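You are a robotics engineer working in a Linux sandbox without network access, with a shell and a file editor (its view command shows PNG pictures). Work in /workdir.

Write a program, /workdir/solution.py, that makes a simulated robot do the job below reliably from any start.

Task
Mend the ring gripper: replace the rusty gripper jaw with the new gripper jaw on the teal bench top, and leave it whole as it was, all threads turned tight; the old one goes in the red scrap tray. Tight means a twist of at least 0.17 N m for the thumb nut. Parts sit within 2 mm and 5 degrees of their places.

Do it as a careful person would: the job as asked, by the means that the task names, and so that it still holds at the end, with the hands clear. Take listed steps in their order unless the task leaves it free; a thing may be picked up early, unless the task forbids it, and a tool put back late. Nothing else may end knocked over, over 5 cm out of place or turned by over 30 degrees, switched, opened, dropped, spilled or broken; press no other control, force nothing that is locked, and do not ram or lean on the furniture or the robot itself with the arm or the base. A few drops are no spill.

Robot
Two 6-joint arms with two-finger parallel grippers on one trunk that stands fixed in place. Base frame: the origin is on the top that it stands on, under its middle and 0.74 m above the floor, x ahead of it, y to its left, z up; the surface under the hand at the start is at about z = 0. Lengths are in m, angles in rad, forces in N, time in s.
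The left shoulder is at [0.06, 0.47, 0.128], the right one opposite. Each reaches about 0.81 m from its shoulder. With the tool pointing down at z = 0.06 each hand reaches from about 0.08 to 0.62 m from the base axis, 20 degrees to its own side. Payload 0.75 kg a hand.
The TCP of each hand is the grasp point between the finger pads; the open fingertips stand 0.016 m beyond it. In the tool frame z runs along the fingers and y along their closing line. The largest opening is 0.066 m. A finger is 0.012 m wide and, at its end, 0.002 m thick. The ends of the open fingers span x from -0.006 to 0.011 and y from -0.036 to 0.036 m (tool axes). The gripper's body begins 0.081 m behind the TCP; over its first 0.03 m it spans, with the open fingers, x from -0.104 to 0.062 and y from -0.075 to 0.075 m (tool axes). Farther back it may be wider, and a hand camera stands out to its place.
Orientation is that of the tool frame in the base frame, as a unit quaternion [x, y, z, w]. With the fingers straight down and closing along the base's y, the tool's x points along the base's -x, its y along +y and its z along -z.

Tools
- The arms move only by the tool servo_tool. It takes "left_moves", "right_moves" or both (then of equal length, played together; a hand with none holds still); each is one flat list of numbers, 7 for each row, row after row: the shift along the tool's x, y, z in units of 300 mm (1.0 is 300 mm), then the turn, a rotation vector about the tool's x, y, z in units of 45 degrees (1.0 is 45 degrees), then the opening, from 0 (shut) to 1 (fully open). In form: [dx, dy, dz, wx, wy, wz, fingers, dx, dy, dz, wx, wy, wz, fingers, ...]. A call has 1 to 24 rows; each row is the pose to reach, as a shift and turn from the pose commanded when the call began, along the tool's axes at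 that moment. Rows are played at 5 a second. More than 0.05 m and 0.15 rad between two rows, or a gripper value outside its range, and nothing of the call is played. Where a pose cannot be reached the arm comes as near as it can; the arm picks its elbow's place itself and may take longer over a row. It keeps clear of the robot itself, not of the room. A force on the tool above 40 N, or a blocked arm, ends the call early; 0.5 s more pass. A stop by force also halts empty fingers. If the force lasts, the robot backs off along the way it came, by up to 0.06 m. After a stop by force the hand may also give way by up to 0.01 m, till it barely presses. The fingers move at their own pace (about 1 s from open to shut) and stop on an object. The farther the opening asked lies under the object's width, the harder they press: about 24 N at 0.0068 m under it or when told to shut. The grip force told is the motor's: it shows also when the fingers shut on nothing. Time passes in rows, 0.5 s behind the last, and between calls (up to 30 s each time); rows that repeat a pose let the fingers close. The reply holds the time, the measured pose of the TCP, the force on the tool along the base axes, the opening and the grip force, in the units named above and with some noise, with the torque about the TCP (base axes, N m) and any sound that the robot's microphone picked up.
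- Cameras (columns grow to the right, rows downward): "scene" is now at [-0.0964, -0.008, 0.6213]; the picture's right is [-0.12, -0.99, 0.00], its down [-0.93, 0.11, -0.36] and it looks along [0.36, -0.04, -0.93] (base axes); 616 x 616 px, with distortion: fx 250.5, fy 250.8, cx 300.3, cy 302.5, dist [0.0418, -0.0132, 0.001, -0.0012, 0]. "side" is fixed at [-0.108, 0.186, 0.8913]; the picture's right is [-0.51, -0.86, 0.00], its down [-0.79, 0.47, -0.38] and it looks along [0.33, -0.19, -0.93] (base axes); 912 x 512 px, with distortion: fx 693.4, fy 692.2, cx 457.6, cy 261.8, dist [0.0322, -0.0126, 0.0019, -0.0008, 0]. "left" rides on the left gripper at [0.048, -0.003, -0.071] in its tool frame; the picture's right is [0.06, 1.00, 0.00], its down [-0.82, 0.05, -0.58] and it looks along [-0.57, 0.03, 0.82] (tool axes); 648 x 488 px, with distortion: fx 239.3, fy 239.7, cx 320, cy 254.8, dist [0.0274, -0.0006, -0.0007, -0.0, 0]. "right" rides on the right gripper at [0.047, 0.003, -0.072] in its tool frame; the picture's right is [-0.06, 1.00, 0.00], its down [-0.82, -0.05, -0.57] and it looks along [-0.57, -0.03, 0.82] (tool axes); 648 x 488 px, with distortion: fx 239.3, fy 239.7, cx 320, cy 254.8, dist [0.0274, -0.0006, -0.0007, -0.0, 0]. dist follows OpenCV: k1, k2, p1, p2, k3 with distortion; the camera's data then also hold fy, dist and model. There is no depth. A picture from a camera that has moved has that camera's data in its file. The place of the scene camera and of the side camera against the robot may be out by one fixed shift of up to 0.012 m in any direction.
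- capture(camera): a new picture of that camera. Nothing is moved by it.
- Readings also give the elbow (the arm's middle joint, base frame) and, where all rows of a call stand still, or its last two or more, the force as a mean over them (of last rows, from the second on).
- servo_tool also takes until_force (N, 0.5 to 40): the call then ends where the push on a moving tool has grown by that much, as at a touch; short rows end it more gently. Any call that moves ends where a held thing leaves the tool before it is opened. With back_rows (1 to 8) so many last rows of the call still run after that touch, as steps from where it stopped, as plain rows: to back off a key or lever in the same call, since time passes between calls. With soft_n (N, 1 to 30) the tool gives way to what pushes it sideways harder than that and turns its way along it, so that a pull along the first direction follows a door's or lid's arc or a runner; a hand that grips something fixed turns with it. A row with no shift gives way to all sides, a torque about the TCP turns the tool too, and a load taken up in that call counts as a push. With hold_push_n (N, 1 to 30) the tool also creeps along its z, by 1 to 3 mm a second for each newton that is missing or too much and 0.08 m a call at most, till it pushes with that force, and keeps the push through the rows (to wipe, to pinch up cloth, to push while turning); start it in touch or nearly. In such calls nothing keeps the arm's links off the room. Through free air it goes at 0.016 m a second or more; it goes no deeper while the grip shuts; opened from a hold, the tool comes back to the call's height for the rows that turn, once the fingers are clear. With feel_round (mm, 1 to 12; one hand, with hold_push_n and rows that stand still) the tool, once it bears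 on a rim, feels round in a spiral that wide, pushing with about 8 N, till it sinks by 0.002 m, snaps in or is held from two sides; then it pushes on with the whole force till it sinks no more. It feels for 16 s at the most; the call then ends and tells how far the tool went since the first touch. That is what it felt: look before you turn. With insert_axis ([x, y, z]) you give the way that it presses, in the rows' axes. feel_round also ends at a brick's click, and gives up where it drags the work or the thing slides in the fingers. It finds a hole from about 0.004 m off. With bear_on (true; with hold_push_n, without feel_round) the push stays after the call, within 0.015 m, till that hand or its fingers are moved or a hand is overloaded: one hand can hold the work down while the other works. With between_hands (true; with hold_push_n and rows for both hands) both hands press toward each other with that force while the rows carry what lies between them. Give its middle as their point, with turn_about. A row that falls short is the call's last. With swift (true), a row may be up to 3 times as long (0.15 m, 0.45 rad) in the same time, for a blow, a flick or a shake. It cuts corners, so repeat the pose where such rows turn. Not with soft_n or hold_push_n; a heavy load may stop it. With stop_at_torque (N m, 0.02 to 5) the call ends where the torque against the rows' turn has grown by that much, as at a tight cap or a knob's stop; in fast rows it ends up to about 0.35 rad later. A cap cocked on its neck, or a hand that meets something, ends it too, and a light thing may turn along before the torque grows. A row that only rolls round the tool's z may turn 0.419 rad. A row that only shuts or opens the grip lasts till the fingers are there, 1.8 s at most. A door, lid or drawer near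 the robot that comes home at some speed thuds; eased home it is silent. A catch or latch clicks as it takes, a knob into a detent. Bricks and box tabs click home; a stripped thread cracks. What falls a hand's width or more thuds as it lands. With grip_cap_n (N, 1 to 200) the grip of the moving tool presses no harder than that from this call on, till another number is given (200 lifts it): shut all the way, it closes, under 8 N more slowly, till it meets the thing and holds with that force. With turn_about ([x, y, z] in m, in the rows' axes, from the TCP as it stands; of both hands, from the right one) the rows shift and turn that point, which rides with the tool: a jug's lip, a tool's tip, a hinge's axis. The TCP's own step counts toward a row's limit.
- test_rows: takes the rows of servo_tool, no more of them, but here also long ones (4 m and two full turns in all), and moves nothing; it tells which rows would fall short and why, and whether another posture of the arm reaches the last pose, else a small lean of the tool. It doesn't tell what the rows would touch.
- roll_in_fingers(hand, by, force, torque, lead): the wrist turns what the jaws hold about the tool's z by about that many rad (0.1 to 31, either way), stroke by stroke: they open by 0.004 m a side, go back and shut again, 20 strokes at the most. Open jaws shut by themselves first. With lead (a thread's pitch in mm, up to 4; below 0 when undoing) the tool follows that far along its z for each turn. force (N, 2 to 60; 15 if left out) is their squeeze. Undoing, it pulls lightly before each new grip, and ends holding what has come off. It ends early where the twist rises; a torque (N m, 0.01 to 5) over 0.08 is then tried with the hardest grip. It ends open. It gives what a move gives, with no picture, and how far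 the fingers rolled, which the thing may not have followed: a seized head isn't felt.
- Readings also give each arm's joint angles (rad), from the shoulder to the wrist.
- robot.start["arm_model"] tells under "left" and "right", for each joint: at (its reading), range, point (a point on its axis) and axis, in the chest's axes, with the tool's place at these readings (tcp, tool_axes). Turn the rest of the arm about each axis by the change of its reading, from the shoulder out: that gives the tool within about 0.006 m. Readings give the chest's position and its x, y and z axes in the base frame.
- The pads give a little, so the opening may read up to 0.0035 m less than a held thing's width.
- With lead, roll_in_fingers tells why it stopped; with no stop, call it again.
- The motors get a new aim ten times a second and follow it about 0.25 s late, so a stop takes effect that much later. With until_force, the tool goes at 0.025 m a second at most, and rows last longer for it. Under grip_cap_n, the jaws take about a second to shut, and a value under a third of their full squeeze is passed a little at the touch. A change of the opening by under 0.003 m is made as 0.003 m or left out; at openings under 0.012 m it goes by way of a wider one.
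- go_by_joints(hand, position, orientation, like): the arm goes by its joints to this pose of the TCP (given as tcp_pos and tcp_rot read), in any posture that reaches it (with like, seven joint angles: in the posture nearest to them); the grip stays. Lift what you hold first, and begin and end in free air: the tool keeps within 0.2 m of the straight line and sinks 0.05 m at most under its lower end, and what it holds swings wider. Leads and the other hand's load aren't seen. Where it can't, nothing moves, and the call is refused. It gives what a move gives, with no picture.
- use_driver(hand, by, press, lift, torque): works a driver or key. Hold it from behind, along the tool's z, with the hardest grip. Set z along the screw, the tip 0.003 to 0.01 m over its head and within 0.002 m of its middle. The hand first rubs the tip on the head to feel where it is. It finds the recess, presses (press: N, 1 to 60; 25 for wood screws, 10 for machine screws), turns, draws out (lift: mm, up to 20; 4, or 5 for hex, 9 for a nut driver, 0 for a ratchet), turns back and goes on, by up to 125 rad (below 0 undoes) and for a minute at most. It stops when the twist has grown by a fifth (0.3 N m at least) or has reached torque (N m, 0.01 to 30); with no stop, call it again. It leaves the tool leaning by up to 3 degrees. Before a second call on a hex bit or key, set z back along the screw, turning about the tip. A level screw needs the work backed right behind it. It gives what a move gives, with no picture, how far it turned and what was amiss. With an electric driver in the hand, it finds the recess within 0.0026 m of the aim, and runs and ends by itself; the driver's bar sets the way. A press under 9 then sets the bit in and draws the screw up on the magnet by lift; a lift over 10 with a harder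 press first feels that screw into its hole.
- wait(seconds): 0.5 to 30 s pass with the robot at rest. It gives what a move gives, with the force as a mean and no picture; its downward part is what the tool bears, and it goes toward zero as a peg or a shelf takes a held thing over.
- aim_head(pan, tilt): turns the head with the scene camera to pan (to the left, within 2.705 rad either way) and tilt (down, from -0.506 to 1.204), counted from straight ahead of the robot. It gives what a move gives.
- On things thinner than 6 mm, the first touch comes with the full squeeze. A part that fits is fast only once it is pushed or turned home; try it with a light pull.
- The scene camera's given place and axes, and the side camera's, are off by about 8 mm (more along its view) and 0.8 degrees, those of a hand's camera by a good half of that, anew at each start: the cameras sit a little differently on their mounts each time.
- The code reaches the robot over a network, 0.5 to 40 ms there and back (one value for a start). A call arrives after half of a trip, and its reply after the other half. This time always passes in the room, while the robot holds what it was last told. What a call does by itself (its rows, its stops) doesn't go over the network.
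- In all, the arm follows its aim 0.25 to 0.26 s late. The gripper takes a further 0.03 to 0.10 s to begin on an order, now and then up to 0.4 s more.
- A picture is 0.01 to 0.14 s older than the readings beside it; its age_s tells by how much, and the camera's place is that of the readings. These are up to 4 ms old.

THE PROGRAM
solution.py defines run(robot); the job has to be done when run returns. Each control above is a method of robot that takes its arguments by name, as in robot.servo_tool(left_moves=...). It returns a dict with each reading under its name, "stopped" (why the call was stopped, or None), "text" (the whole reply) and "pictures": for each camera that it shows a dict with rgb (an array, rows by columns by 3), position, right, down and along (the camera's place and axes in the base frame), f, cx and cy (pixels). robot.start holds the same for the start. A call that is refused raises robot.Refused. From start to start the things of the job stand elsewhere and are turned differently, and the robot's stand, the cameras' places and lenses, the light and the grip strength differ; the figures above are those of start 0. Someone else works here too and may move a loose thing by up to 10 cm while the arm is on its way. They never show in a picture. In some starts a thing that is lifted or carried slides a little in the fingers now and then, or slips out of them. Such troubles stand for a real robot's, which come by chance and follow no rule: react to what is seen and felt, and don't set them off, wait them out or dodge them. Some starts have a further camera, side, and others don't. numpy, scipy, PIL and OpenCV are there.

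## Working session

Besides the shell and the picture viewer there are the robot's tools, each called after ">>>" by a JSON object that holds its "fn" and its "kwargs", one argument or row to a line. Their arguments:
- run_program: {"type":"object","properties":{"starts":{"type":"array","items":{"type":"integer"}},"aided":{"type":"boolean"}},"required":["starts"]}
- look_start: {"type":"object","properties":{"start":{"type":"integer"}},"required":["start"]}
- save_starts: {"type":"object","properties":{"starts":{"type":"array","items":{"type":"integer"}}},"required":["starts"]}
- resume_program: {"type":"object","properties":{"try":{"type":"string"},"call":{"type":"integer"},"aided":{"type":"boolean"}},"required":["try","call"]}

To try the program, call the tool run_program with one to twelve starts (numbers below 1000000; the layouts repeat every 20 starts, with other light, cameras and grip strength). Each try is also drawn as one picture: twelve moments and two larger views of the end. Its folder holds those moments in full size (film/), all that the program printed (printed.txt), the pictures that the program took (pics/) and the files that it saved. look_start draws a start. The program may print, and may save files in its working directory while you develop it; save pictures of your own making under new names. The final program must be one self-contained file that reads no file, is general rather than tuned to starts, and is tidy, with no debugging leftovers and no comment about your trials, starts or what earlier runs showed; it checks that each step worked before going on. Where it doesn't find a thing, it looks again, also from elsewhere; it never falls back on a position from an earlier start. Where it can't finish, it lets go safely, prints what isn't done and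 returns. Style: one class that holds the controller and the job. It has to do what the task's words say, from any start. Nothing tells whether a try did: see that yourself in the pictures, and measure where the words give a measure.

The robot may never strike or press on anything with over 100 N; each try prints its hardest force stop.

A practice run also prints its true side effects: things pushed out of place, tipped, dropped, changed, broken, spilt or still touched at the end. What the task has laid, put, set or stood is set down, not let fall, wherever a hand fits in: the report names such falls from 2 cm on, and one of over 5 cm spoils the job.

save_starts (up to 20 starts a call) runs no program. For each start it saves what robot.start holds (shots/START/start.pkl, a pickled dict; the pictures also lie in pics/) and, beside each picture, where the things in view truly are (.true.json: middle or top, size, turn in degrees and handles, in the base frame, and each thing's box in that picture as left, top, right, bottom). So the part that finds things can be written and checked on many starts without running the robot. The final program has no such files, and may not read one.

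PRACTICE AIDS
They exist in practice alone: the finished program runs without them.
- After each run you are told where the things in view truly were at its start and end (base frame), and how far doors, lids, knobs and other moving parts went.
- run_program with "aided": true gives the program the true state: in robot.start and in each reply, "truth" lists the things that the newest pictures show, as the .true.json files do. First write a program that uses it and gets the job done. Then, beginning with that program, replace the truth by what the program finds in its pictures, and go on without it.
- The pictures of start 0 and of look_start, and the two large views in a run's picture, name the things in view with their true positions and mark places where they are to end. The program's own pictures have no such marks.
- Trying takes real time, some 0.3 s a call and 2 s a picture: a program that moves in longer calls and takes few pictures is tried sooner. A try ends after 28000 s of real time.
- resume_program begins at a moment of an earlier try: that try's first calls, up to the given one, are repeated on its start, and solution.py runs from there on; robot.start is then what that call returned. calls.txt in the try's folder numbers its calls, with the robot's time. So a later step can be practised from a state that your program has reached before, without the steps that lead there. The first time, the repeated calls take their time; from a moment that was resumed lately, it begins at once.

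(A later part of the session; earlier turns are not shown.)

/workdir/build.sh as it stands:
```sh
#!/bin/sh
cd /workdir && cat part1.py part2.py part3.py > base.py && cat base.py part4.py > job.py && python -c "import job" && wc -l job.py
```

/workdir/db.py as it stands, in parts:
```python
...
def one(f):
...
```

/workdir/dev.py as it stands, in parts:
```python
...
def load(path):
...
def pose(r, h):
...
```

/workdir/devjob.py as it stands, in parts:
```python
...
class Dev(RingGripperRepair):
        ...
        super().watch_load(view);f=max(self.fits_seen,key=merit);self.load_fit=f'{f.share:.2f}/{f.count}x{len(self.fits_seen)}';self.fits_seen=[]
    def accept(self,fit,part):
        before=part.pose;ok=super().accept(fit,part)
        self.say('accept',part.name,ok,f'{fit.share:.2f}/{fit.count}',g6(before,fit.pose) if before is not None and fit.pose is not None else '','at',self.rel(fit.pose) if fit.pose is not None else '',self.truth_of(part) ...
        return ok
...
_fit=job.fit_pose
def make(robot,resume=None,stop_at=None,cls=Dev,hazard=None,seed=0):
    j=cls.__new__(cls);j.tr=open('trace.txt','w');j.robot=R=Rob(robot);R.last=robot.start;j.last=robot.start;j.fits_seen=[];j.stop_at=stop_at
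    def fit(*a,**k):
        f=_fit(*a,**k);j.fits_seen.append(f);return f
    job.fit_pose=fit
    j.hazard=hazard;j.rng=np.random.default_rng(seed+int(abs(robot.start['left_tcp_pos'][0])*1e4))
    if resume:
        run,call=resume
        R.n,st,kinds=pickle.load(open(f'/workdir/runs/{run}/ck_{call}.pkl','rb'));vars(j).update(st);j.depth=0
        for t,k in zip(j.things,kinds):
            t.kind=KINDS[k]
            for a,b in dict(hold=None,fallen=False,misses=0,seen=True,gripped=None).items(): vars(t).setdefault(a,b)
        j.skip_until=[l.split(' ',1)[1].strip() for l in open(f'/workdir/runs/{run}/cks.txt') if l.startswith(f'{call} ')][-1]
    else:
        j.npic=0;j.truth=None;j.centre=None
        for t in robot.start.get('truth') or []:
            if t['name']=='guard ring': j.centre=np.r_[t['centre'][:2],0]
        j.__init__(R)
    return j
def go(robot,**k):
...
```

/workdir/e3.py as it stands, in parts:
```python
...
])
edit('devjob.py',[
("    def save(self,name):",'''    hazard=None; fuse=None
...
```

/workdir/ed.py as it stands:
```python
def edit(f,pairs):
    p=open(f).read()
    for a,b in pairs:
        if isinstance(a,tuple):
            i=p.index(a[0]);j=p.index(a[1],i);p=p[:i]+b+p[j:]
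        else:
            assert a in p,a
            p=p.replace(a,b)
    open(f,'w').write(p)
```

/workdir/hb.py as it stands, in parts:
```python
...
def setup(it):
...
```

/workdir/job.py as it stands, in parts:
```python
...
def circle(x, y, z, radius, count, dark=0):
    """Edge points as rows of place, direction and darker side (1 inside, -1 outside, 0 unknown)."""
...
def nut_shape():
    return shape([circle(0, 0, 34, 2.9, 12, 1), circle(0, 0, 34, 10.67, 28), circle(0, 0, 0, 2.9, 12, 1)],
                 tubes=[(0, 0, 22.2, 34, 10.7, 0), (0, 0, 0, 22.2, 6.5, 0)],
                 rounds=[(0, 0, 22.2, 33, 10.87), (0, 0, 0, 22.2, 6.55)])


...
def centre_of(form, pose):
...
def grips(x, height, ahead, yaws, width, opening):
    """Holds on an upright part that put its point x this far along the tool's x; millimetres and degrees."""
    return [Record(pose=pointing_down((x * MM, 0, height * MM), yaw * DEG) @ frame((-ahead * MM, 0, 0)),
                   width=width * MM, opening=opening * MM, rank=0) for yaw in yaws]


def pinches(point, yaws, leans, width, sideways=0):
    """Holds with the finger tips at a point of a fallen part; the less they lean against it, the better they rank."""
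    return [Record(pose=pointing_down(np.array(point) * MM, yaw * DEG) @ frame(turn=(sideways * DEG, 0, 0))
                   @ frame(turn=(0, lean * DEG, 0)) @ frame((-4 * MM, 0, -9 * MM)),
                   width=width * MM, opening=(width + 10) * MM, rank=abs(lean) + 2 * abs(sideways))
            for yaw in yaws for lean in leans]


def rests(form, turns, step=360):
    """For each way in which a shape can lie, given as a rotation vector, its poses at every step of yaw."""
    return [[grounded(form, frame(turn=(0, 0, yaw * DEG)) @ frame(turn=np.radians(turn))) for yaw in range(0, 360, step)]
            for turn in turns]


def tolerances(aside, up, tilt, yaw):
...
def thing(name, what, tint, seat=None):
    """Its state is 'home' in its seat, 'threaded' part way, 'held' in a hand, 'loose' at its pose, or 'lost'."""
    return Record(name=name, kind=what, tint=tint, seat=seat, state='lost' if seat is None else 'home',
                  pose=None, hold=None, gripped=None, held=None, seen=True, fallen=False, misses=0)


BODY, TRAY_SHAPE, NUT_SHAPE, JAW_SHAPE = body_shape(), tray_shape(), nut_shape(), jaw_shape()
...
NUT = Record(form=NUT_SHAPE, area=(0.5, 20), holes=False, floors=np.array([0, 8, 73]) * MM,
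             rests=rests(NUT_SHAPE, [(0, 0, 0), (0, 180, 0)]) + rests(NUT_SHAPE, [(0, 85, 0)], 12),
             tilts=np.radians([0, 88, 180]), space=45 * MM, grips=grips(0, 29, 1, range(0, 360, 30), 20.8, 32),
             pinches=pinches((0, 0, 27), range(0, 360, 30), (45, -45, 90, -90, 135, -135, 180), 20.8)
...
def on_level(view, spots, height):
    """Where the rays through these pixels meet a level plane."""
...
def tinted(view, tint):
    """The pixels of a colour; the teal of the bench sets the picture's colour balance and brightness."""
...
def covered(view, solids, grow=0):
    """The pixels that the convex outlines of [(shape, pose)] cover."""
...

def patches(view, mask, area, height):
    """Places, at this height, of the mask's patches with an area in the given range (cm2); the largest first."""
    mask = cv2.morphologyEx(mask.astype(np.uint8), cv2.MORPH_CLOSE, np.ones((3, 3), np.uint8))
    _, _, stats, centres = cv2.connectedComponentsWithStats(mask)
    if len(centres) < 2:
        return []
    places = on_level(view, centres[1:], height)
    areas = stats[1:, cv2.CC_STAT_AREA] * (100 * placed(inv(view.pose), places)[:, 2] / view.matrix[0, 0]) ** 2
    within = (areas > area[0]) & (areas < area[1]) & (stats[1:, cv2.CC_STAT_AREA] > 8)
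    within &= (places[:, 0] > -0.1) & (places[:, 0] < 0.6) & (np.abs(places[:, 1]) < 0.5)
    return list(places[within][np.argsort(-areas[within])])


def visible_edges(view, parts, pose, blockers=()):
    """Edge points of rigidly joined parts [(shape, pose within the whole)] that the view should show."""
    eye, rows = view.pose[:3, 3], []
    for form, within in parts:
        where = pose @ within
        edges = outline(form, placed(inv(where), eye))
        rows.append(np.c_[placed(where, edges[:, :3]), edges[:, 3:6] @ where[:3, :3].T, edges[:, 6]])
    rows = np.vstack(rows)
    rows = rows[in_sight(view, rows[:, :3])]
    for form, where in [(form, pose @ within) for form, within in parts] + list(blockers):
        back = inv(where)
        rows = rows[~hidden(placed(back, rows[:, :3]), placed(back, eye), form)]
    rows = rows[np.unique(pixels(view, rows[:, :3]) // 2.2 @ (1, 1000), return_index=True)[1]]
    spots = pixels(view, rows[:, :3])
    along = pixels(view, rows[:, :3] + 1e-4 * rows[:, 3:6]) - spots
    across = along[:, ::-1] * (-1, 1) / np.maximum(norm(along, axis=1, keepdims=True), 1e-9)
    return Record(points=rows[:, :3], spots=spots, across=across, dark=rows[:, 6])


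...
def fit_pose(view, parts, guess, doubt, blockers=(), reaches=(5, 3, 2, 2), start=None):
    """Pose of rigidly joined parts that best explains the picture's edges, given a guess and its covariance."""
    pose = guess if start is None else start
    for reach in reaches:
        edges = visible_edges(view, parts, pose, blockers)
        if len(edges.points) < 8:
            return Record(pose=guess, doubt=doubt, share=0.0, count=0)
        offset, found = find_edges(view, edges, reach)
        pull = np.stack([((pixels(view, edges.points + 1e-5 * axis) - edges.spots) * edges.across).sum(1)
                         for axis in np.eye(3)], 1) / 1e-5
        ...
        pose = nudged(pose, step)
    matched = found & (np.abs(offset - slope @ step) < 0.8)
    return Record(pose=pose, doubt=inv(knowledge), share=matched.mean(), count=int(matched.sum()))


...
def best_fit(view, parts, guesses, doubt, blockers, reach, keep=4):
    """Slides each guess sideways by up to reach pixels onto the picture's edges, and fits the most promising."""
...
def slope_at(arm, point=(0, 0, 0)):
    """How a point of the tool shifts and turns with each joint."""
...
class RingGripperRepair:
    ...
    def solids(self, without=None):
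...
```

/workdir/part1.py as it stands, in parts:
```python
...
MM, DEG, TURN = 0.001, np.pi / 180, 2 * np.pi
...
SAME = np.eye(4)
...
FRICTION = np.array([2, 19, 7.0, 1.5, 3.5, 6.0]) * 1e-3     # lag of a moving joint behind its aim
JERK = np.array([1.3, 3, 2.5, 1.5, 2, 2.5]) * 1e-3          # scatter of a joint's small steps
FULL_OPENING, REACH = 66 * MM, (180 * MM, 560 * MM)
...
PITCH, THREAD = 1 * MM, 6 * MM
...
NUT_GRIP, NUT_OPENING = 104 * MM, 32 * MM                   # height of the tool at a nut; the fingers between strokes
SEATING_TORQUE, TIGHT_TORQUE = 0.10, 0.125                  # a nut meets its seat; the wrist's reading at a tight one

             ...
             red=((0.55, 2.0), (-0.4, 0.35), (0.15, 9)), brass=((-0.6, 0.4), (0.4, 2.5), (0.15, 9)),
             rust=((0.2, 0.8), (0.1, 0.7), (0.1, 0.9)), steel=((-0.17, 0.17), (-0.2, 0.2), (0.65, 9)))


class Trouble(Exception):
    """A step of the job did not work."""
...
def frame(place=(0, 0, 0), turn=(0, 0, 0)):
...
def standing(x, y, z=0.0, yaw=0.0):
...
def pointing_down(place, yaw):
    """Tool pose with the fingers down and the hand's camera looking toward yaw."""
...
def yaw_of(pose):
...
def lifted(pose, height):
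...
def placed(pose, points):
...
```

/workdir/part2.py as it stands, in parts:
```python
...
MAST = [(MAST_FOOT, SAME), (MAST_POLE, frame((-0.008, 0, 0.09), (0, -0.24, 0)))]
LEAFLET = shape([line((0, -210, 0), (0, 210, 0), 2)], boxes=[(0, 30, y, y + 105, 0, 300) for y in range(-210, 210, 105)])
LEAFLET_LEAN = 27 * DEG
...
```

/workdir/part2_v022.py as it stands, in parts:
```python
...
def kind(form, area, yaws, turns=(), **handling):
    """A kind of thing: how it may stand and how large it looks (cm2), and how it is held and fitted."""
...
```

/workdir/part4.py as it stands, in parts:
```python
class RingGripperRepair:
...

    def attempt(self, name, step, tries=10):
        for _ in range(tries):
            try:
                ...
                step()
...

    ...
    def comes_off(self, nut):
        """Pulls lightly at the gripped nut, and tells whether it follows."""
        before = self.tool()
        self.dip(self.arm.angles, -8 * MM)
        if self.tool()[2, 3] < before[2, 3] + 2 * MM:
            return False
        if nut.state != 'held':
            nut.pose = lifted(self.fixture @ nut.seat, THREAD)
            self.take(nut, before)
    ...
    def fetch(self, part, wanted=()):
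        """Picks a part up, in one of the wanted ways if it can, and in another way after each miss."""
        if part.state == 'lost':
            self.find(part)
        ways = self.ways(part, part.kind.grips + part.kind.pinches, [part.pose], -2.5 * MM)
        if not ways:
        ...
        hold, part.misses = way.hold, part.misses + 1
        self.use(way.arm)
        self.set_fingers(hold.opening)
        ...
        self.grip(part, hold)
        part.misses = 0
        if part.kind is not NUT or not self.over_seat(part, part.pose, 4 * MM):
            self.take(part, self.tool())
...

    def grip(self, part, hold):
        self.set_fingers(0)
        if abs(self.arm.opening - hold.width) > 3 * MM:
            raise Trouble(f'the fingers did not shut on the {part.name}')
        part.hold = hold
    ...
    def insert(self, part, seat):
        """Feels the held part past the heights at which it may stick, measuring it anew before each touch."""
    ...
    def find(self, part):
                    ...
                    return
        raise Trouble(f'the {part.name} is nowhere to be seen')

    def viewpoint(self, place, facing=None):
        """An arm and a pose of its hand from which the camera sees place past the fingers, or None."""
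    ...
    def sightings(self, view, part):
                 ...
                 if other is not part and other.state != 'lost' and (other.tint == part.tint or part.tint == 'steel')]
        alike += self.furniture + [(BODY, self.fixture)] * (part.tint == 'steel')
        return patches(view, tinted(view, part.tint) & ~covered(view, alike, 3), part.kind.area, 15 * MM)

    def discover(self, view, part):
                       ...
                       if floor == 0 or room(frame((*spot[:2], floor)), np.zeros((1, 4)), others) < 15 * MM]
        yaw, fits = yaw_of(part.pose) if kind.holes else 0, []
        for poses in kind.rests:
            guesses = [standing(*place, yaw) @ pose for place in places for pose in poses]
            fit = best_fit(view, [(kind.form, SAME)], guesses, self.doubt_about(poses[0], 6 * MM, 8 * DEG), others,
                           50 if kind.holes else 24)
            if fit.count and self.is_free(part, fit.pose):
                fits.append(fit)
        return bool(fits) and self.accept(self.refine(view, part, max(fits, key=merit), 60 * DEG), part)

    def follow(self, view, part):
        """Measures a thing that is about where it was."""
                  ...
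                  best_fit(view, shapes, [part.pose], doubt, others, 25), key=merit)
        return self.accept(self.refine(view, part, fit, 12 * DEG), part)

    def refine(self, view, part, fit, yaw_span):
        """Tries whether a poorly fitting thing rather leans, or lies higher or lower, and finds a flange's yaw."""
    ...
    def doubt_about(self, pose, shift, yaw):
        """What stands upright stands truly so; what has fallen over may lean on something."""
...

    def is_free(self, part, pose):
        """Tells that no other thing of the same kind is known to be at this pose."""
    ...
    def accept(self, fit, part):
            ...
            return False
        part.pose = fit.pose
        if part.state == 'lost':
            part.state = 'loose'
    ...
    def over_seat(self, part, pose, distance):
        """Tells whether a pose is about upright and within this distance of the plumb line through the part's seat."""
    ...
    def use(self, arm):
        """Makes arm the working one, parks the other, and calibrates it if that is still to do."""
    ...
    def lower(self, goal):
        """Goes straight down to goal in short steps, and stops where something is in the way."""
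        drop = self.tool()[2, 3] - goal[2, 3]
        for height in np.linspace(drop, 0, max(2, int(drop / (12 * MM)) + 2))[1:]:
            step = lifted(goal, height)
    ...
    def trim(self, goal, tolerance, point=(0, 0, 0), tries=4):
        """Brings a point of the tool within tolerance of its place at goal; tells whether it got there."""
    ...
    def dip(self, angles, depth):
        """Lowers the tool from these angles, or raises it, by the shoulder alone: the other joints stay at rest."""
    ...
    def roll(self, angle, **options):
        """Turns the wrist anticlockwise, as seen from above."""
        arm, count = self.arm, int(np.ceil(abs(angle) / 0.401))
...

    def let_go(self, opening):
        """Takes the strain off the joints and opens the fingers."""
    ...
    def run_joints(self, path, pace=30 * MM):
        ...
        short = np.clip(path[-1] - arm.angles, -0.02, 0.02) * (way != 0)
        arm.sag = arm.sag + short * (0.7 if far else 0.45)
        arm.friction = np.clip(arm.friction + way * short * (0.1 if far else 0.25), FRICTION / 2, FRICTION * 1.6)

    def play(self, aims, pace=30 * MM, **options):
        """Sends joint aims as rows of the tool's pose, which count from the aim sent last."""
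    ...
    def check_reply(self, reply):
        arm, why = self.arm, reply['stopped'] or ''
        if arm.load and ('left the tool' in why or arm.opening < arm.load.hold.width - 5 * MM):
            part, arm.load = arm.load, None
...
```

View /workdir/v/m.png

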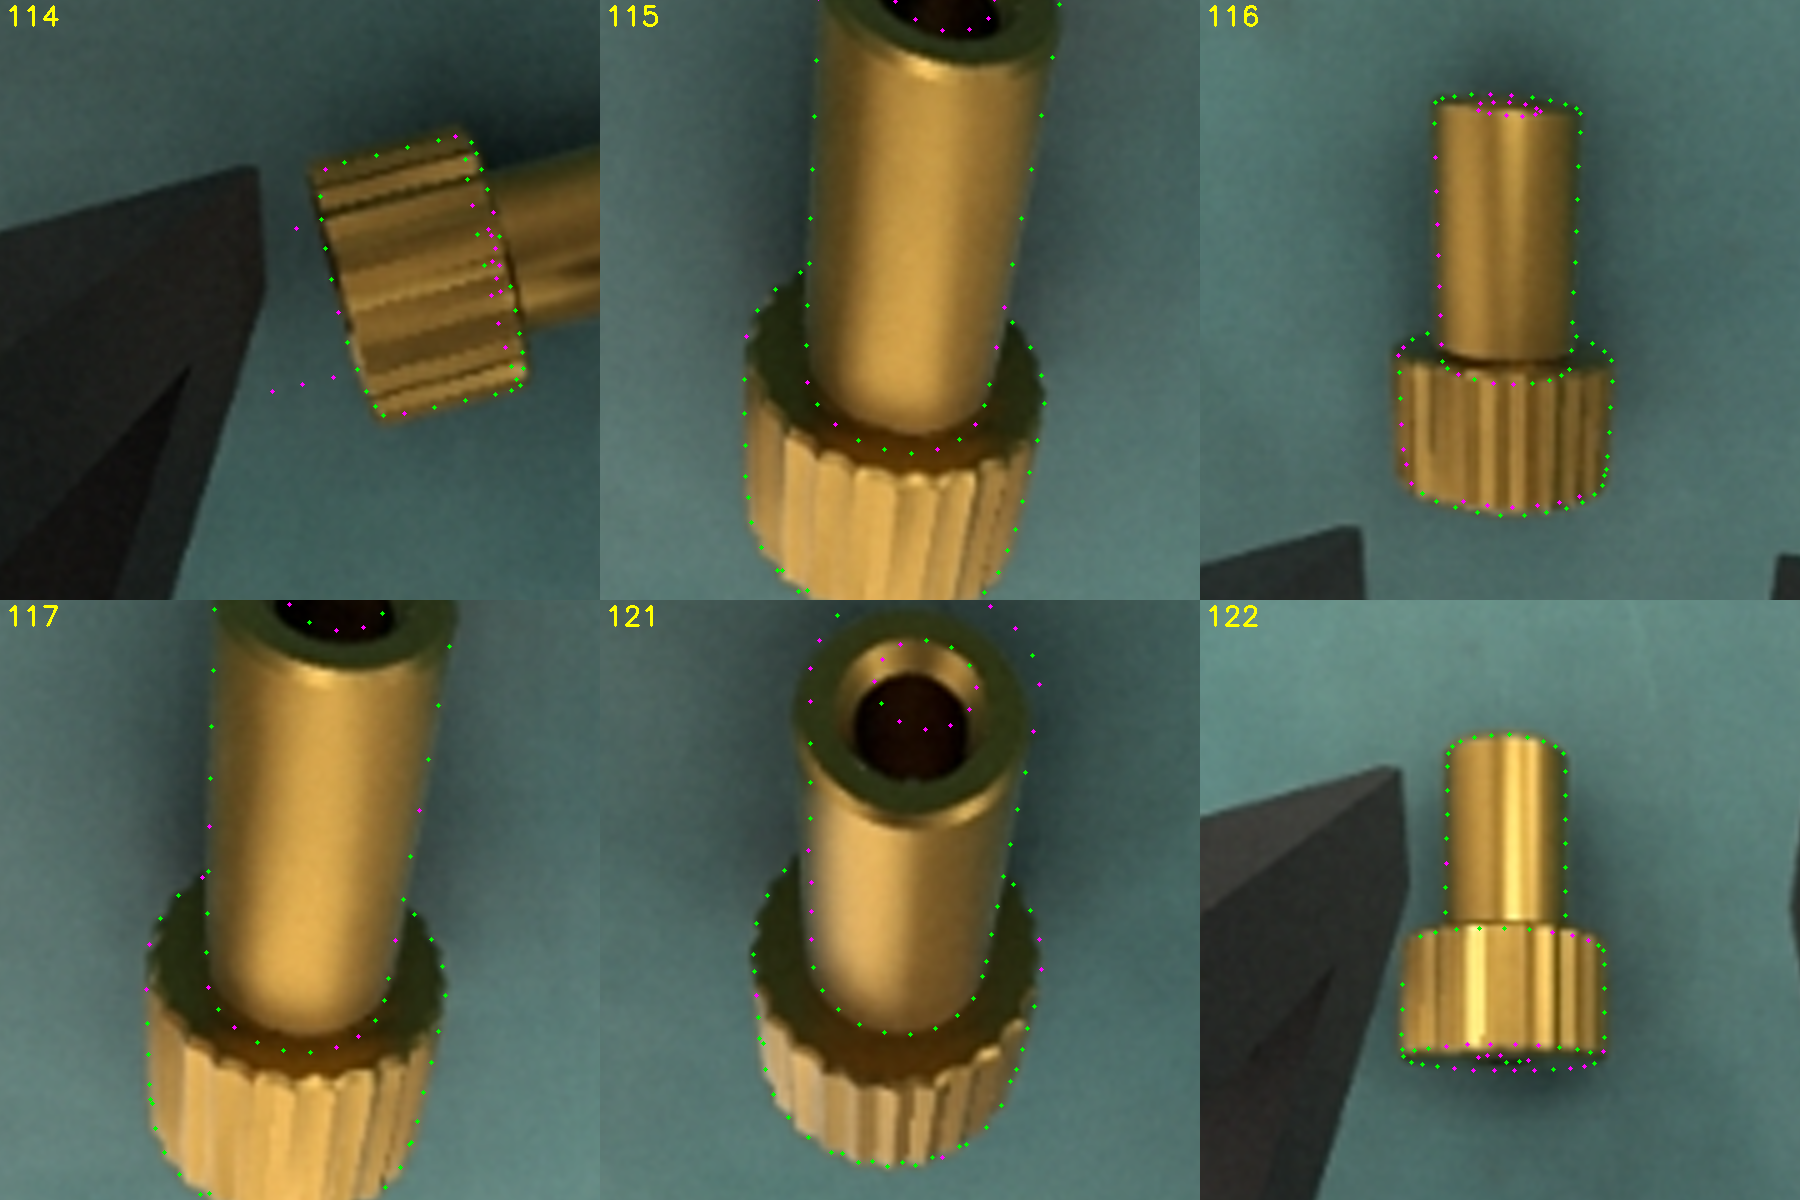

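```bash
cd /workdir && cp part2.py part2_v025.py && cp part4.py part4_v025.py && cp job.py job_v025.py && cat > /tmp/e1.py <<'EOF'
import sys; sys.path.insert(0,'/workdir')
from ed import edit
edit('part1.py',[
("JERK = np.array(","SAG = np.array([12, 32, 22, 30, 18, 22]) * 1e-3             # most that a joint hangs below its aim\nJERK = np.array("),
])
edit('part2.py',[
("""circle(0, 0, 34, 10.67, 28), circle(0, 0, 0, 2.9, 12, 1)],
                 tubes=[(0, 0, 22.2, 34, 10.7, 0), (0, 0, 0, 22.2, 6.5, 0)],""",
"""circle(0, 0, 34, 10.67, 28), circle(0, 0, 1.5, 2.9, 12, 1)],
                 tubes=[(0, 0, 22.2, 34, 10.7, 0), (0, 0, 1.5, 22.2, 6.5, 0), (0, 0, 0, 2, 6.5, 3.6)],"""),
("width=width * MM, opening=opening * MM, rank=0)","width=width * MM, slack=3 * MM, opening=opening * MM, rank=0)"),
("width=width * MM, opening=(width + 10) * MM, rank=abs(lean) + 2 * abs(sideways))","width=width * MM, slack=3 * MM, opening=(width + 10) * MM, rank=abs(lean) + 2 * abs(sideways))"),
("def rests(form, turns",'''def snatches(form, pose):
    """Holds from any side that take no heed of how a part lies; it may swivel as the fingers shut."""
    holds = []
    for yaw, lean in itertools.product(range(0, 360, 30), (0, 25, -25, 45, -45)):
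        tool = pointing_down(centre_of(form, pose), yaw * DEG) @ frame(turn=(0, lean * DEG, 0)) @ frame((-4 * MM, 0, -9 * MM))
        span = 2 * np.abs(placed(inv(tool) @ pose, form.corners)[:, 1]).max()
        holds.append(Record(pose=inv(pose) @ tool, width=span / 2 + 6 * MM, slack=span / 2 - 3 * MM, opening=span + 8 * MM,
                            rank=SNATCH))
    return [hold for hold in holds if hold.opening < FULL_OPENING]


def rests(form, turns'''),
("fallen=False, misses=0)","fallen=False, misses=0, decoys=[])"),
("rests(NUT_SHAPE, [(0, 85, 0)], 12)","rests(NUT_SHAPE, [(0, 79, 0), (0, 90, 0)], 12)"),
("range(0, 360, 30), 20.8, 32)","range(0, 360, 30), 20.8, 36)"),
(("def patches(","def visible_edges"),'''def patches(view, mask, area, height):
    """Places, at this height, of the mask's patches with an area in the given range (cm2); thin fringes come last."""
    square = np.ones((3, 3), np.uint8)
    mask = cv2.morphologyEx(mask.astype(np.uint8), cv2.MORPH_CLOSE, square)
    count, labels, stats, centres = cv2.connectedComponentsWithStats(mask)
    if count < 2:
        return []
    places, sizes = on_level(view, centres[1:], height), stats[1:, cv2.CC_STAT_AREA]
    cores = np.bincount(labels[cv2.erode(mask, square) > 0], minlength=count)[1:] + sizes / 20
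    scale = (100 * placed(inv(view.pose), places)[:, 2] / view.matrix[0, 0]) ** 2
    within = (sizes * scale > area[0]) & (sizes * scale < area[1]) & (sizes > 8)
    within &= (places[:, 0] > -0.1) & (places[:, 0] < 0.6) & (np.abs(places[:, 1]) < 0.5)
    return list(places[within][np.argsort(-(cores * scale)[within])])


'''),
("matched = found & (np.abs(offset - slope @ step) < 0.8)","matched = found & (np.abs(offset - slope @ step) < np.maximum(0.8, 0.3 * MM * norm(pull, axis=1)))"),
])
edit('part1.py',[("SEATING_TORQUE,","SNATCH = 400                                                # rank of the holds that are the last resort\nSEATING_TORQUE,")])
edit('part4.py',[
("tries=10):","tries=16):"),
(('        before = self.tool()\n        self.dip(self.arm.angles, -8 * MM)',"        if nut.state != 'held':\n            nut.pose = lifted(self.fixture @ nut.seat, THREAD)"),
'''        before, angles = self.tool(), self.arm.angles
        for pull, least in ((8 * MM, 0.45 * MM), (13 * MM, 2 * MM)):
            self.dip(angles, -pull)
            if self.tool()[2, 3] < before[2, 3] + least:
                return False
'''),
(("        ways = self.ways(part, part.kind.grips + part.kind.pinches, [part.pose], -2.5 * MM)","        self.use(way.arm)"),
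'''        way = self.choose_way(part, wanted)
        hold, part.misses = way.hold, part.misses + 1
'''),
('"""Picks a part up, in one of the wanted ways if it can, and in another way after each miss."""','"""Picks a part up."""'),
("    def grip(self, part, hold):\n",'''    def choose_way(self, part, wanted):
        """One of the wanted ways to pick a part up if there is one, and another way after every second miss."""
        def order(way):
            useful = any(way.arm is one.arm and way.hold is one.hold for one in wanted)
            return way.order[0], not useful, useful and way.arm is not wanted[0].arm

        ways = sorted(self.ways(part, part.kind.grips + part.kind.pinches, [part.pose], -2.5 * MM), key=order)
        if part.state == 'loose' and not self.over_seat(part, part.pose, 12 * MM) and (part.misses > 3 or len(ways) < 2):
            ways[2:2] = self.ways(part, snatches(part.kind.form, part.pose), [part.pose], 0)[:2]
        if not ways:
            self.rule_out(part)
            raise Trouble(f'no hand gets at the {part.name}')
        return ways[part.misses // 2 % len(ways)]

    def grip(self, part, hold):
'''),
("""        if abs(self.arm.opening - hold.width) > 3 * MM:
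""","""        if abs(self.arm.opening - hold.width) > hold.slack:
            if self.arm.opening < 3 * MM:
                self.rule_out(part)
"""),
("        part.misses = 0\n","        part.misses, part.decoys = 0, []\n"),
("arm.opening < arm.load.hold.width - 5 * MM","arm.opening < arm.load.hold.width - arm.load.hold.slack - 2 * MM"),
("""                    return
        raise Trouble(f'the {part.name} is nowhere to be seen')
""","""                    return
        part.decoys = []
        raise Trouble(f'the {part.name} is nowhere to be seen')

    def rule_out(self, part):
        \"\"\"Has the next search pass over what was taken for a loose part.\"\"\"
        if part.state == 'loose':
            part.state = 'lost'
            part.decoys.append(part.pose)
"""),
("""        alike += self.furniture + [(BODY, self.fixture)] * (part.tint == 'steel')
""","""        alike += self.furniture + [(BODY, self.fixture)] if part.tint == 'steel' else self.furniture[4:]
"""),
(("        yaw, fits = yaw_of(part.pose) if kind.holes else 0, []","    def follow("),
'''        yaw, fits = yaw_of(part.pose) if kind.holes else 0, []
        for place, poses in itertools.product(places, kind.rests):
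            fit = best_fit(view, [(kind.form, SAME)], [standing(*place, yaw) @ pose for pose in poses],
                           self.doubt_about(poses[0], 6 * MM, 8 * DEG), others, 50 if kind.holes else 24, 3)
            if fit.count and self.may_be(view, part, fit.pose):
                fits.append(fit)
        return bool(fits) and self.accept(view, self.refine(view, part, max(fits, key=merit), 60 * DEG), part)

'''),
("return self.accept(self.refine(view, part, fit, 12 * DEG), part)","return self.accept(view, self.refine(view, part, fit, 12 * DEG), part)"),
(("    def is_free(","        part.pose = fit.pose\n"),'''    def may_be(self, view, part, pose):
        """Tells that a thing's colour shows at this pose, and that it is not in the bench, a decoy or one of its kind."""
        form = part.kind.form
        taken = part.decoys + [other.pose for other in self.things
                               if other.kind is part.kind and other is not part and other.state != 'lost']
        inside = covered(view, [(form, pose)]) & ~view.blind
        return tinted(view, part.tint)[inside].sum() >= 0.05 * inside.sum() and placed(pose, form.corners)[:, 2].min() > -7 * MM \\
            and all(norm(centre_of(form, pose) - centre_of(form, other)) > 12 * MM for other in taken)

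    def accept(self, view, fit, part):
        if fit.share < 0.58 or fit.count < 25 or not self.may_be(view, part, fit.pose):
            return False
'''),
("""        drop = self.tool()[2, 3] - goal[2, 3]
""","""        self.trim(lifted(goal, self.tool()[2, 3] - goal[2, 3]), tolerances(3, 10, 3, 4), tries=3)
        drop = self.tool()[2, 3] - goal[2, 3]
"""),
(('        """Turns the wrist anticlockwise, as seen from above."""',"    def let_go("),
'''        """Turns the wrist anticlockwise, as seen from above; a free turn also shows where the wrist is truly aimed."""
        arm, count = self.arm, max(int(np.ceil(abs(angle) / 0.401)), 1)
        step = np.eye(6)[5] * angle * np.sign(slope_at(arm)[5, 5])
        reply = self.play([arm.aim + step * (i + 1) / count for i in range(count)], **options)
        if arm.grip > 0 and abs(angle) > 0.1:
            arm.aim, arm.sag[5] = np.r_[arm.aim[:5], arm.angles[5] + np.sign(step[5]) * FRICTION[5]], 0
        return reply

'''),
("""        arm.sag = arm.sag + short * (0.7 if far else 0.45)
""","""        sag = arm.sag + short * (0.7 if far else 0.45)
        arm.sag = np.clip(sag, -SAG, SAG)
        arm.aim = arm.aim + arm.sag - sag
"""),
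])
edit('devjob.py',[("def accept(self,fit,part):","def accept(self,view,fit,part):"),("ok=super().accept(fit,part)","ok=super().accept(view,fit,part)"),
("seen=True,gripped=None).items(): vars(t).setdefault(a,b)","seen=True,gripped=None,decoys=[]).items(): vars(t).setdefault(a,b)\n            if t.hold: vars(t.hold).setdefault('slack',3*MM)")])
EOF
python /tmp/e1.py && ./build.sh && for k in nut "new jaw" rusty; do python db.py "$k" 3 v 2>&1 | tail -22; done
```

```text
1639 job.py
Counter({'right': 60, 'none': 47, 'WRONG': 4}) mean s 1.0 colour of right [0.3, 0.42, 0.59, 0.64] share [0.63, 0.72, 0.86, 0.94]
024_start11_039_L thumb nut 1 WRONG [ 6.1 20.6 -6.4 -0.1] 0.82/40 col 0.59
024_start15_030_L thumb nut 1 WRONG [23.3  9.9  0.  -0.4] 0.96/52 col 0.67
024_start19_039_L thumb nut 1 WRONG [ -83.4 -122.4   -2.8  -15.9] 0.76/25 col 0.08
024_start4_040_L thumb nut 1 WRONG [-40.7 -54.5  -1.8 -89.2] 0.69/27 col 0.17
Counter({'right': 63, 'none': 22, 'WRONG': 11, 'MISS': 1}) mean s 1.2 colour of right [0.08, 0.14, 0.3, 0.46] share [0.66, 0.68, 0.78, 0.83]
024_start11_039_L new jaw WRONG [ -8.8 -23.6  -0.5  -0.1] 0.76/42 col 0.69
024_start15_030_L new jaw WRONG [26.4  4.4 -0.  -0.2] 0.85/62 col 0.45
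024_start15_041_L new jaw WRONG [ 29.2  15.4   4.8 -85.3] 0.69/34 col 0.60
024_start19_039_L new jaw WRONG [  0.8  41.5 -13.2 -84.3] 0.63/54 col 0.83
024_start1_072_n new jaw MISS None 0.00/0 col 0.00
024_start2_035_L new jaw WRONG [ 5.5  6.5 -5.5 -1.2] 0.79/61 col 0.23
024_start4_034_L new jaw WRONG [-101.6   91.5   15.9 -132.1] 0.77/56 col 1.00
024_start5_000_n new jaw WRONG [  2.4 -13.9  -2.1  -0.5] 0.89/110 col 0.70
024_start5_036_L new jaw WRONG [-215.7  164.7   48.3  -90.5] 0.74/50 col 1.00
024_start9_035_L new jaw WRONG [-126.8  156.6   58.1 -132.9] 0.94/31 col 1.00
024_start9_038_L new jaw WRONG [-126.5  157.    57.9 -133. ] 0.85/29 col 1.00
025_start26_039_L new jaw WRONG [ 21.4  -1.7  17.2 -90.3] 0.72/33 col 0.52
Counter({'right': 38, 'none': 24, 'WRONG': 14}) mean s 3.1 colour of right [0.6, 0.65, 0.73, 0.77] share [0.73, 0.76, 0.81, 0.87]
024_start1_072_n rusty jaw WRONG [ 1.8  7.   3.8 -0.1] 0.81/77 col 0.65
024_start2_108_n rusty jaw WRONG [ 1.4  6.2  5.5 -0.4] 0.90/44 col 0.79
024_start4_041_L rusty jaw WRONG [ -93.1 -307.1   11.7 -129.4] 0.63/37 col 0.06
024_start8_095_L rusty jaw WRONG [-100.4 -349.5   13.2  -91.8] 0.59/33 col 0.25
024_start9_046_L rusty jaw WRONG [-3.5  7.   4.  -0.1] 0.85/70 col 0.66
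025_start10_109_L rusty jaw WRONG [ -58.1 -249.1  -21.3  -90.5] 0.64/35 col 0.05
025_start27_090_L rusty jaw WRONG [-105.  -231.   -48.6  -86.8] 0.65/62 col 0.06
025_start27_091_L rusty jaw WRONG [-115.8 -242.7  -29.2 -135.5] 0.63/34 col 0.08
025_start27_095_L rusty jaw WRONG [-115.9 -220.   -50.9  -85.9] 0.70/58 col 0.08
025_start27_097_L rusty jaw WRONG [-109.  -263.2  -32.7  -87. ] 0.69/34 col 0.16
025_start27_099_L rusty jaw WRONG [-111.5 -250.1  -49.7  -91.1] 0.66/46 col 0.23
025_start33_108_n rusty jaw WRONG [ -64.2 -100.4  -29.   -92.5] 0.83/45 col 0.18
025_start34_036_L rusty jaw WRONG [-0.6  7.   4.8 -0.2] 0.92/55 col 0.61
025_start34_040_L rusty jaw WRONG [ -2.2   8.7  22.1 -93. ] 0.80/32 col 0.55
```

```bash
cd /workdir && python - <<'EOF'
from job import *
from dev import load
import glob
np.set_printoptions(suppress=True,precision=0,linewidth=200)
from hb import setup
cols={}
for run in sorted(glob.glob('runs/02[45]_*')):
    L=load(run);T=[t for t in L[0][2]['truth'] if t['name']=='leaflet']
    m=[b for k,a,b,c in L if k=='mark' and a=='look'][0]
    if T and len(m['furniture'])>4:
        p=m['furniture'][-1];t=T[0];c=np.array(t['centre']);up=standing(*p[:2,3],0,yaw_of(p))
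        print(run[9:],(placed(inv(up),c)*1e3)[:2],round(t['yaw']+90-np.degrees(yaw_of(p))),end=' | ')
    last=None
    for k,a,b,c in L:
        if k=='capture': last=b
        elif k=='mark' and a=='look' and b['n']%3==0:
            it=dict(b,picture=last['pictures'][b['hand']]);j,v=setup(it)
            for t in j.things:
                tint='brass' if 'nut' in t.name else 'rust' if 'rusty' in t.name else None
                if tint and t.state in('home','threaded','loose') and t.pose is not None:
                    e=visible_edges(v,[(t.kind.form,SAME)],t.pose,j.solids(t))
                    if len(e.points)>40 and norm(t.pose[:3,3]-v.pose[:3,3])<.25:
                        ins=covered(v,[(t.kind.form,t.pose)])&~v.blind
                        if ins.sum()>50: cols.setdefault((tint,t.state),[]).append(tinted(v,tint)[ins].mean())
print()
for k,c in cols.items(): print(k,len(c),np.percentile(c,[0,1,5,25,50]).round(2).tolist())
EOF
```

```text
start1 [95.2  7.1] 0 | start11 [97.9 -8.4] 0 | start16 [94.5 -1.3] -1 | start19 [97.1 -4.8] -1 | start2 [97.2 -1.1] 0 | start3 [98.7  7.7] 1 | start4 [97.1  4.8] 1 | start5 [96.8 -1.2] 0 | start9 [95.2 -6.7] 0 | start10 [97.  1.] 0 | start17 [93.9 -1.3] 0 | start18 [97.8  2.3] 1 | start20 [98.2 -1.5] 0 | start21 [94.6 -6.3] -2 | start26 [93.7  6.7] 0 | start27 [95.  -1.5] 0 | start32 [93.9 -2.5] 0 | start33 [96.7 -0.6] 0 | start34 [95.8  5.7] 0 | 
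('brass', 'home') 304 [0.09, 0.1, 0.38, 0.48, 0.64]
('brass', 'loose') 310 [0.0, 0.45, 0.59, 0.73, 0.77]
('rust', 'home') 40 [0.55, 0.55, 0.56, 0.62, 0.66]
('rust', 'loose') 21 [0.63, 0.65, 0.69, 0.72, 0.75]
('brass', 'threaded') 27 [0.61, 0.61, 0.62, 0.65, 0.73]
```

```bash
cd /workdir && cat > /tmp/e2.py <<'EOF'
import sys; sys.path.insert(0,'/workdir')
from ed import edit
edit('part1.py',[("(0.65, 9)))\n","(0.65, 9)))\nPURITY = dict(brass=0.25, rust=0.4, red=0.1, orange=0.08, steel=0.05)   # least share of a thing that shows its colour\n")])
edit('part2.py',[("boxes=[(0, 30, y, y + 105, 0, 300) for y in range(-210, 210, 105)])","boxes=[(0, 30, y, y + 110, 0, 300) for y in range(-220, 220, 110)])")])
edit('part4.py',[
(("    def may_be(","    def accept("),'''    def may_be(self, view, part, pose):
        """Tells that a pose is not in the bench, a decoy's or another such thing's; a lost thing must show its colour."""
        form = part.kind.form
        taken = part.decoys + [other.pose for other in self.things
                               if other.kind is part.kind and other is not part and other.state != 'lost']
        colour = tinted(view, part.tint)[covered(view, [(form, pose)]) & ~view.blind]
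        return placed(pose, form.corners)[:, 2].min() > -7 * MM \\
            and all(norm(centre_of(form, pose) - centre_of(form, other)) > 12 * MM for other in taken) \\
            and (part.state != 'lost' or colour.sum() > PURITY[part.tint] * colour.size)

'''),
])
EOF
python /tmp/e2.py && ./build.sh && for k in nut rusty ring cover; do python db.py "$k" 3 v 2>&1 | tail -22; done
```

```text
1641 job.py
Counter({'right': 60, 'none': 48, 'WRONG': 3}) mean s 1.0 colour of right [0.3, 0.42, 0.59, 0.64] share [0.63, 0.72, 0.86, 0.94]
024_start11_039_L thumb nut 1 WRONG [ 6.1 20.6 -6.4 -0.1] 0.82/40 col 0.59
024_start15_030_L thumb nut 1 WRONG [23.3  9.9  0.  -0.4] 0.96/52 col 0.67
025_start27_092_L thumb nut 2 WRONG [  2.2   9.   -0.8 -10. ] 0.61/25 col 0.60
Counter({'right': 38, 'none': 31, 'WRONG': 7}) mean s 3.2 colour of right [0.6, 0.65, 0.73, 0.77] share [0.73, 0.76, 0.81, 0.87]
024_start1_072_n rusty jaw WRONG [ 1.8  7.   3.8 -0.1] 0.81/77 col 0.65
024_start2_108_n rusty jaw WRONG [ 1.4  6.2  5.5 -0.4] 0.90/44 col 0.79
024_start9_046_L rusty jaw WRONG [-3.5  7.   4.  -0.1] 0.85/70 col 0.66
025_start27_099_L rusty jaw WRONG [-107.3 -264.2  -40.2  -85.7] 0.78/28 col 0.50
025_start33_108_n rusty jaw WRONG [ -80.6 -100.9  -23.7 -124.5] 0.74/29 col 0.42
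025_start34_036_L rusty jaw WRONG [-0.6  7.   4.8 -0.2] 0.92/55 col 0.61
025_start34_040_L rusty jaw WRONG [ -2.2   8.7  22.1 -93. ] 0.80/32 col 0.55
Counter({'right': 39, 'none': 33, 'WRONG': 12}) mean s 1.0 colour of right [0.1, 0.21, 0.5, 0.8] share [0.76, 0.82, 0.86, 0.9]
024_start15_030_L guard ring WRONG [58.8  2.9 -5.8 -2.8] 0.68/70 col 0.46
024_start15_035_L guard ring WRONG [ 9.8 22.7 -8.3 -4.1] 0.67/66 col 0.46
024_start19_039_L guard ring WRONG [10.9 36.3 -8.2 -5.8] 0.68/49 col 0.40
024_start8_033_L guard ring WRONG [ 9.3 13.9 -8.4 -1.3] 0.77/54 col 0.77
024_start8_039_L guard ring WRONG [12.3 31.9 -8.5 -6.1] 0.76/41 col 0.84
024_start9_037_L guard ring WRONG [ -0.8   4.3 -17.7 -18.7] 1.00/46 col 0.55
025_start20_031_L guard ring WRONG [-5.7 -5.1  4.8 -0.8] 0.70/81 col 0.61
025_start20_034_L guard ring WRONG [ 3.3 15.7 -7.  -1.4] 0.62/62 col 0.38
025_start34_036_L guard ring WRONG [ -2.2 -11.7  -8.8  -7.1] 1.00/29 col 0.94
025_start34_039_L guard ring WRONG [-1.5 -7.6 -8.4 -5. ] 0.93/37 col 0.89
025_start8_038_L guard ring WRONG [ 9.  14.  -8.4 -1.1] 0.81/59 col 0.79
025_start8_044_L guard ring WRONG [14.3 32.7 -8.2 -7.4] 0.73/37 col 0.80
Counter({'right': 38, 'none': 35, 'WRONG': 10}) mean s 0.9 colour of right [0.45, 0.6, 0.7, 0.76] share [0.67, 0.8, 0.86, 0.9]
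024_start11_039_L jaw cover WRONG [-124.8   18.4  -13.2   -4.1] 0.85/57 col 0.39
024_start15_030_L jaw cover WRONG [13.5 32.6 -6.3 -1.1] 0.92/111 col 0.74
024_start1_030_L jaw cover WRONG [ 7.7 15.1 -8.9 -5.5] 1.00/27 col 0.99
025_start18_039_L jaw cover WRONG [-298.8  372.5  -17.5  -26.6] 0.61/37 col 0.68
025_start20_034_L jaw cover WRONG [-3.1  6.6 -8.7 -4.3] 0.96/27 col 0.95
025_start21_033_L jaw cover WRONG [ 5.6  5.2 -2.5 -1.5] 0.91/109 col 0.70
025_start21_040_L jaw cover WRONG [ 34.2  19.2 -18.6 -21.7] 0.76/42 col 0.30
025_start34_039_L jaw cover WRONG [-38.5 238.8 -18.5 -16.8] 0.79/42 col 0.07
025_start34_040_L jaw cover WRONG [ 106.2 -189.4  -22.4  -16.3] 0.93/27 col 0.12
025_start8_038_L jaw cover WRONG [-0.4 10.7 -8.9 -3.5] 1.00/39 col 0.98
```

```bash
cd /workdir && python - <<'EOF'
from ed import edit
edit('devjob.py',[("def make(robot,resume=None,stop_at=None,cls=Dev,hazard=None,seed=0):","def make(robot,resume=None,stop_at=None,cls=Dev,hazard=None,seed=0,begin=None):"),
("if l.startswith(f'{call} ')][-1]\n","if l.startswith(f'{call} ')][-1]\n        j.skip_until=begin or j.skip_until\n")])
EOF
cat > solution.py <<'EOF'
import sys; sys.path.insert(0,'/workdir')
from devjob import go
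def run(robot): go(robot,resume=('025_start27',716),begin='screw on the thumb nut 2',stop_at='screw on the thumb nut 3')
EOF
```

```text
(no output)
```

>>> {"fn": "resume_program", "kwargs": {
  "try": "025_start27",
  "call": 716,
  "aided": true
}}

```text
start 27: the program ran to its end; ended at 1320 s after 349 calls; force stops 0; side effects: none; picture: runs/028_start27/film.png
truly, at the start (base frame, m): gripper jaw middle [0.324, 0.161, 0.024], turned -156.0 degrees; gripper jaw middle [0.272, 0.043, 0.066], turned 30.0 degrees; gripper jaw middle [0.228, 0.043, 0.066], turned 150.0 degrees; jaw cover middle [0.25, 0.03, 0.072], turned -90.0 degrees; guard ring middle [0.25, 0.03, 0.075], turned -90.0 degrees; thumb nut middle [0.289, 0.008, 0.086], turned -90.0 degrees; thumb nut middle [0.25, 0.075, 0.086], turned -90.0 degrees; thumb nut middle [0.211, 0.008, 0.086], turned -90.0 degrees; rusty gripper jaw middle [0.25, 0.005, 0.066], turned -90.0 degrees; red scrap tray top [0.147, -0.201, 0.004], turned -96.0 degrees; leaflet middle [0.503, 0.026, 0.133], turned -90.0 degrees; scrap tray middle [0.147, -0.201, 0.015], turned -96.0 degrees
truly, at the end (base frame, m): gripper jaw middle [0.25, 0.004, 0.066], turned -91.0 degrees; gripper jaw middle [0.272, 0.043, 0.066], turned 30.0 degrees; gripper jaw middle [0.228, 0.043, 0.066], turned 150.0 degrees; jaw cover middle [0.25, 0.03, 0.072], turned -90.0 degrees; guard ring middle [0.25, 0.029, 0.075], turned -90.0 degrees; thumb nut middle [0.201, 0.134, 0.01], turned 0.0 degrees; thumb nut middle [0.25, 0.075, 0.086], turned 72.0 degrees; thumb nut middle [0.211, 0.008, 0.086], turned 152.0 degrees; rusty gripper jaw middle [0.145, -0.203, 0.028], turned 0.0 degrees; red scrap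 tray top [0.147, -0.201, 0.004], turned -96.0 degrees; scrap tray middle [0.147, -0.201, 0.015], turned -96.0 degrees; leaflet middle [0.503, 0.026, 0.133], turned -90.0 degrees
Trying to screw on the thumb nut 2: the thumb nut 2 slipped out of the fingers
Trying to screw on the thumb nut 2: something is in the way
Trying to screw on the thumb nut 2: the thumb nut 2 slipped out of the fingers
Trying to screw on the thumb nut 2: the thumb nut 2 slipped out of the fingers
Trying to screw on the thumb nut 2: the thumb nut 2 is not where it was
```

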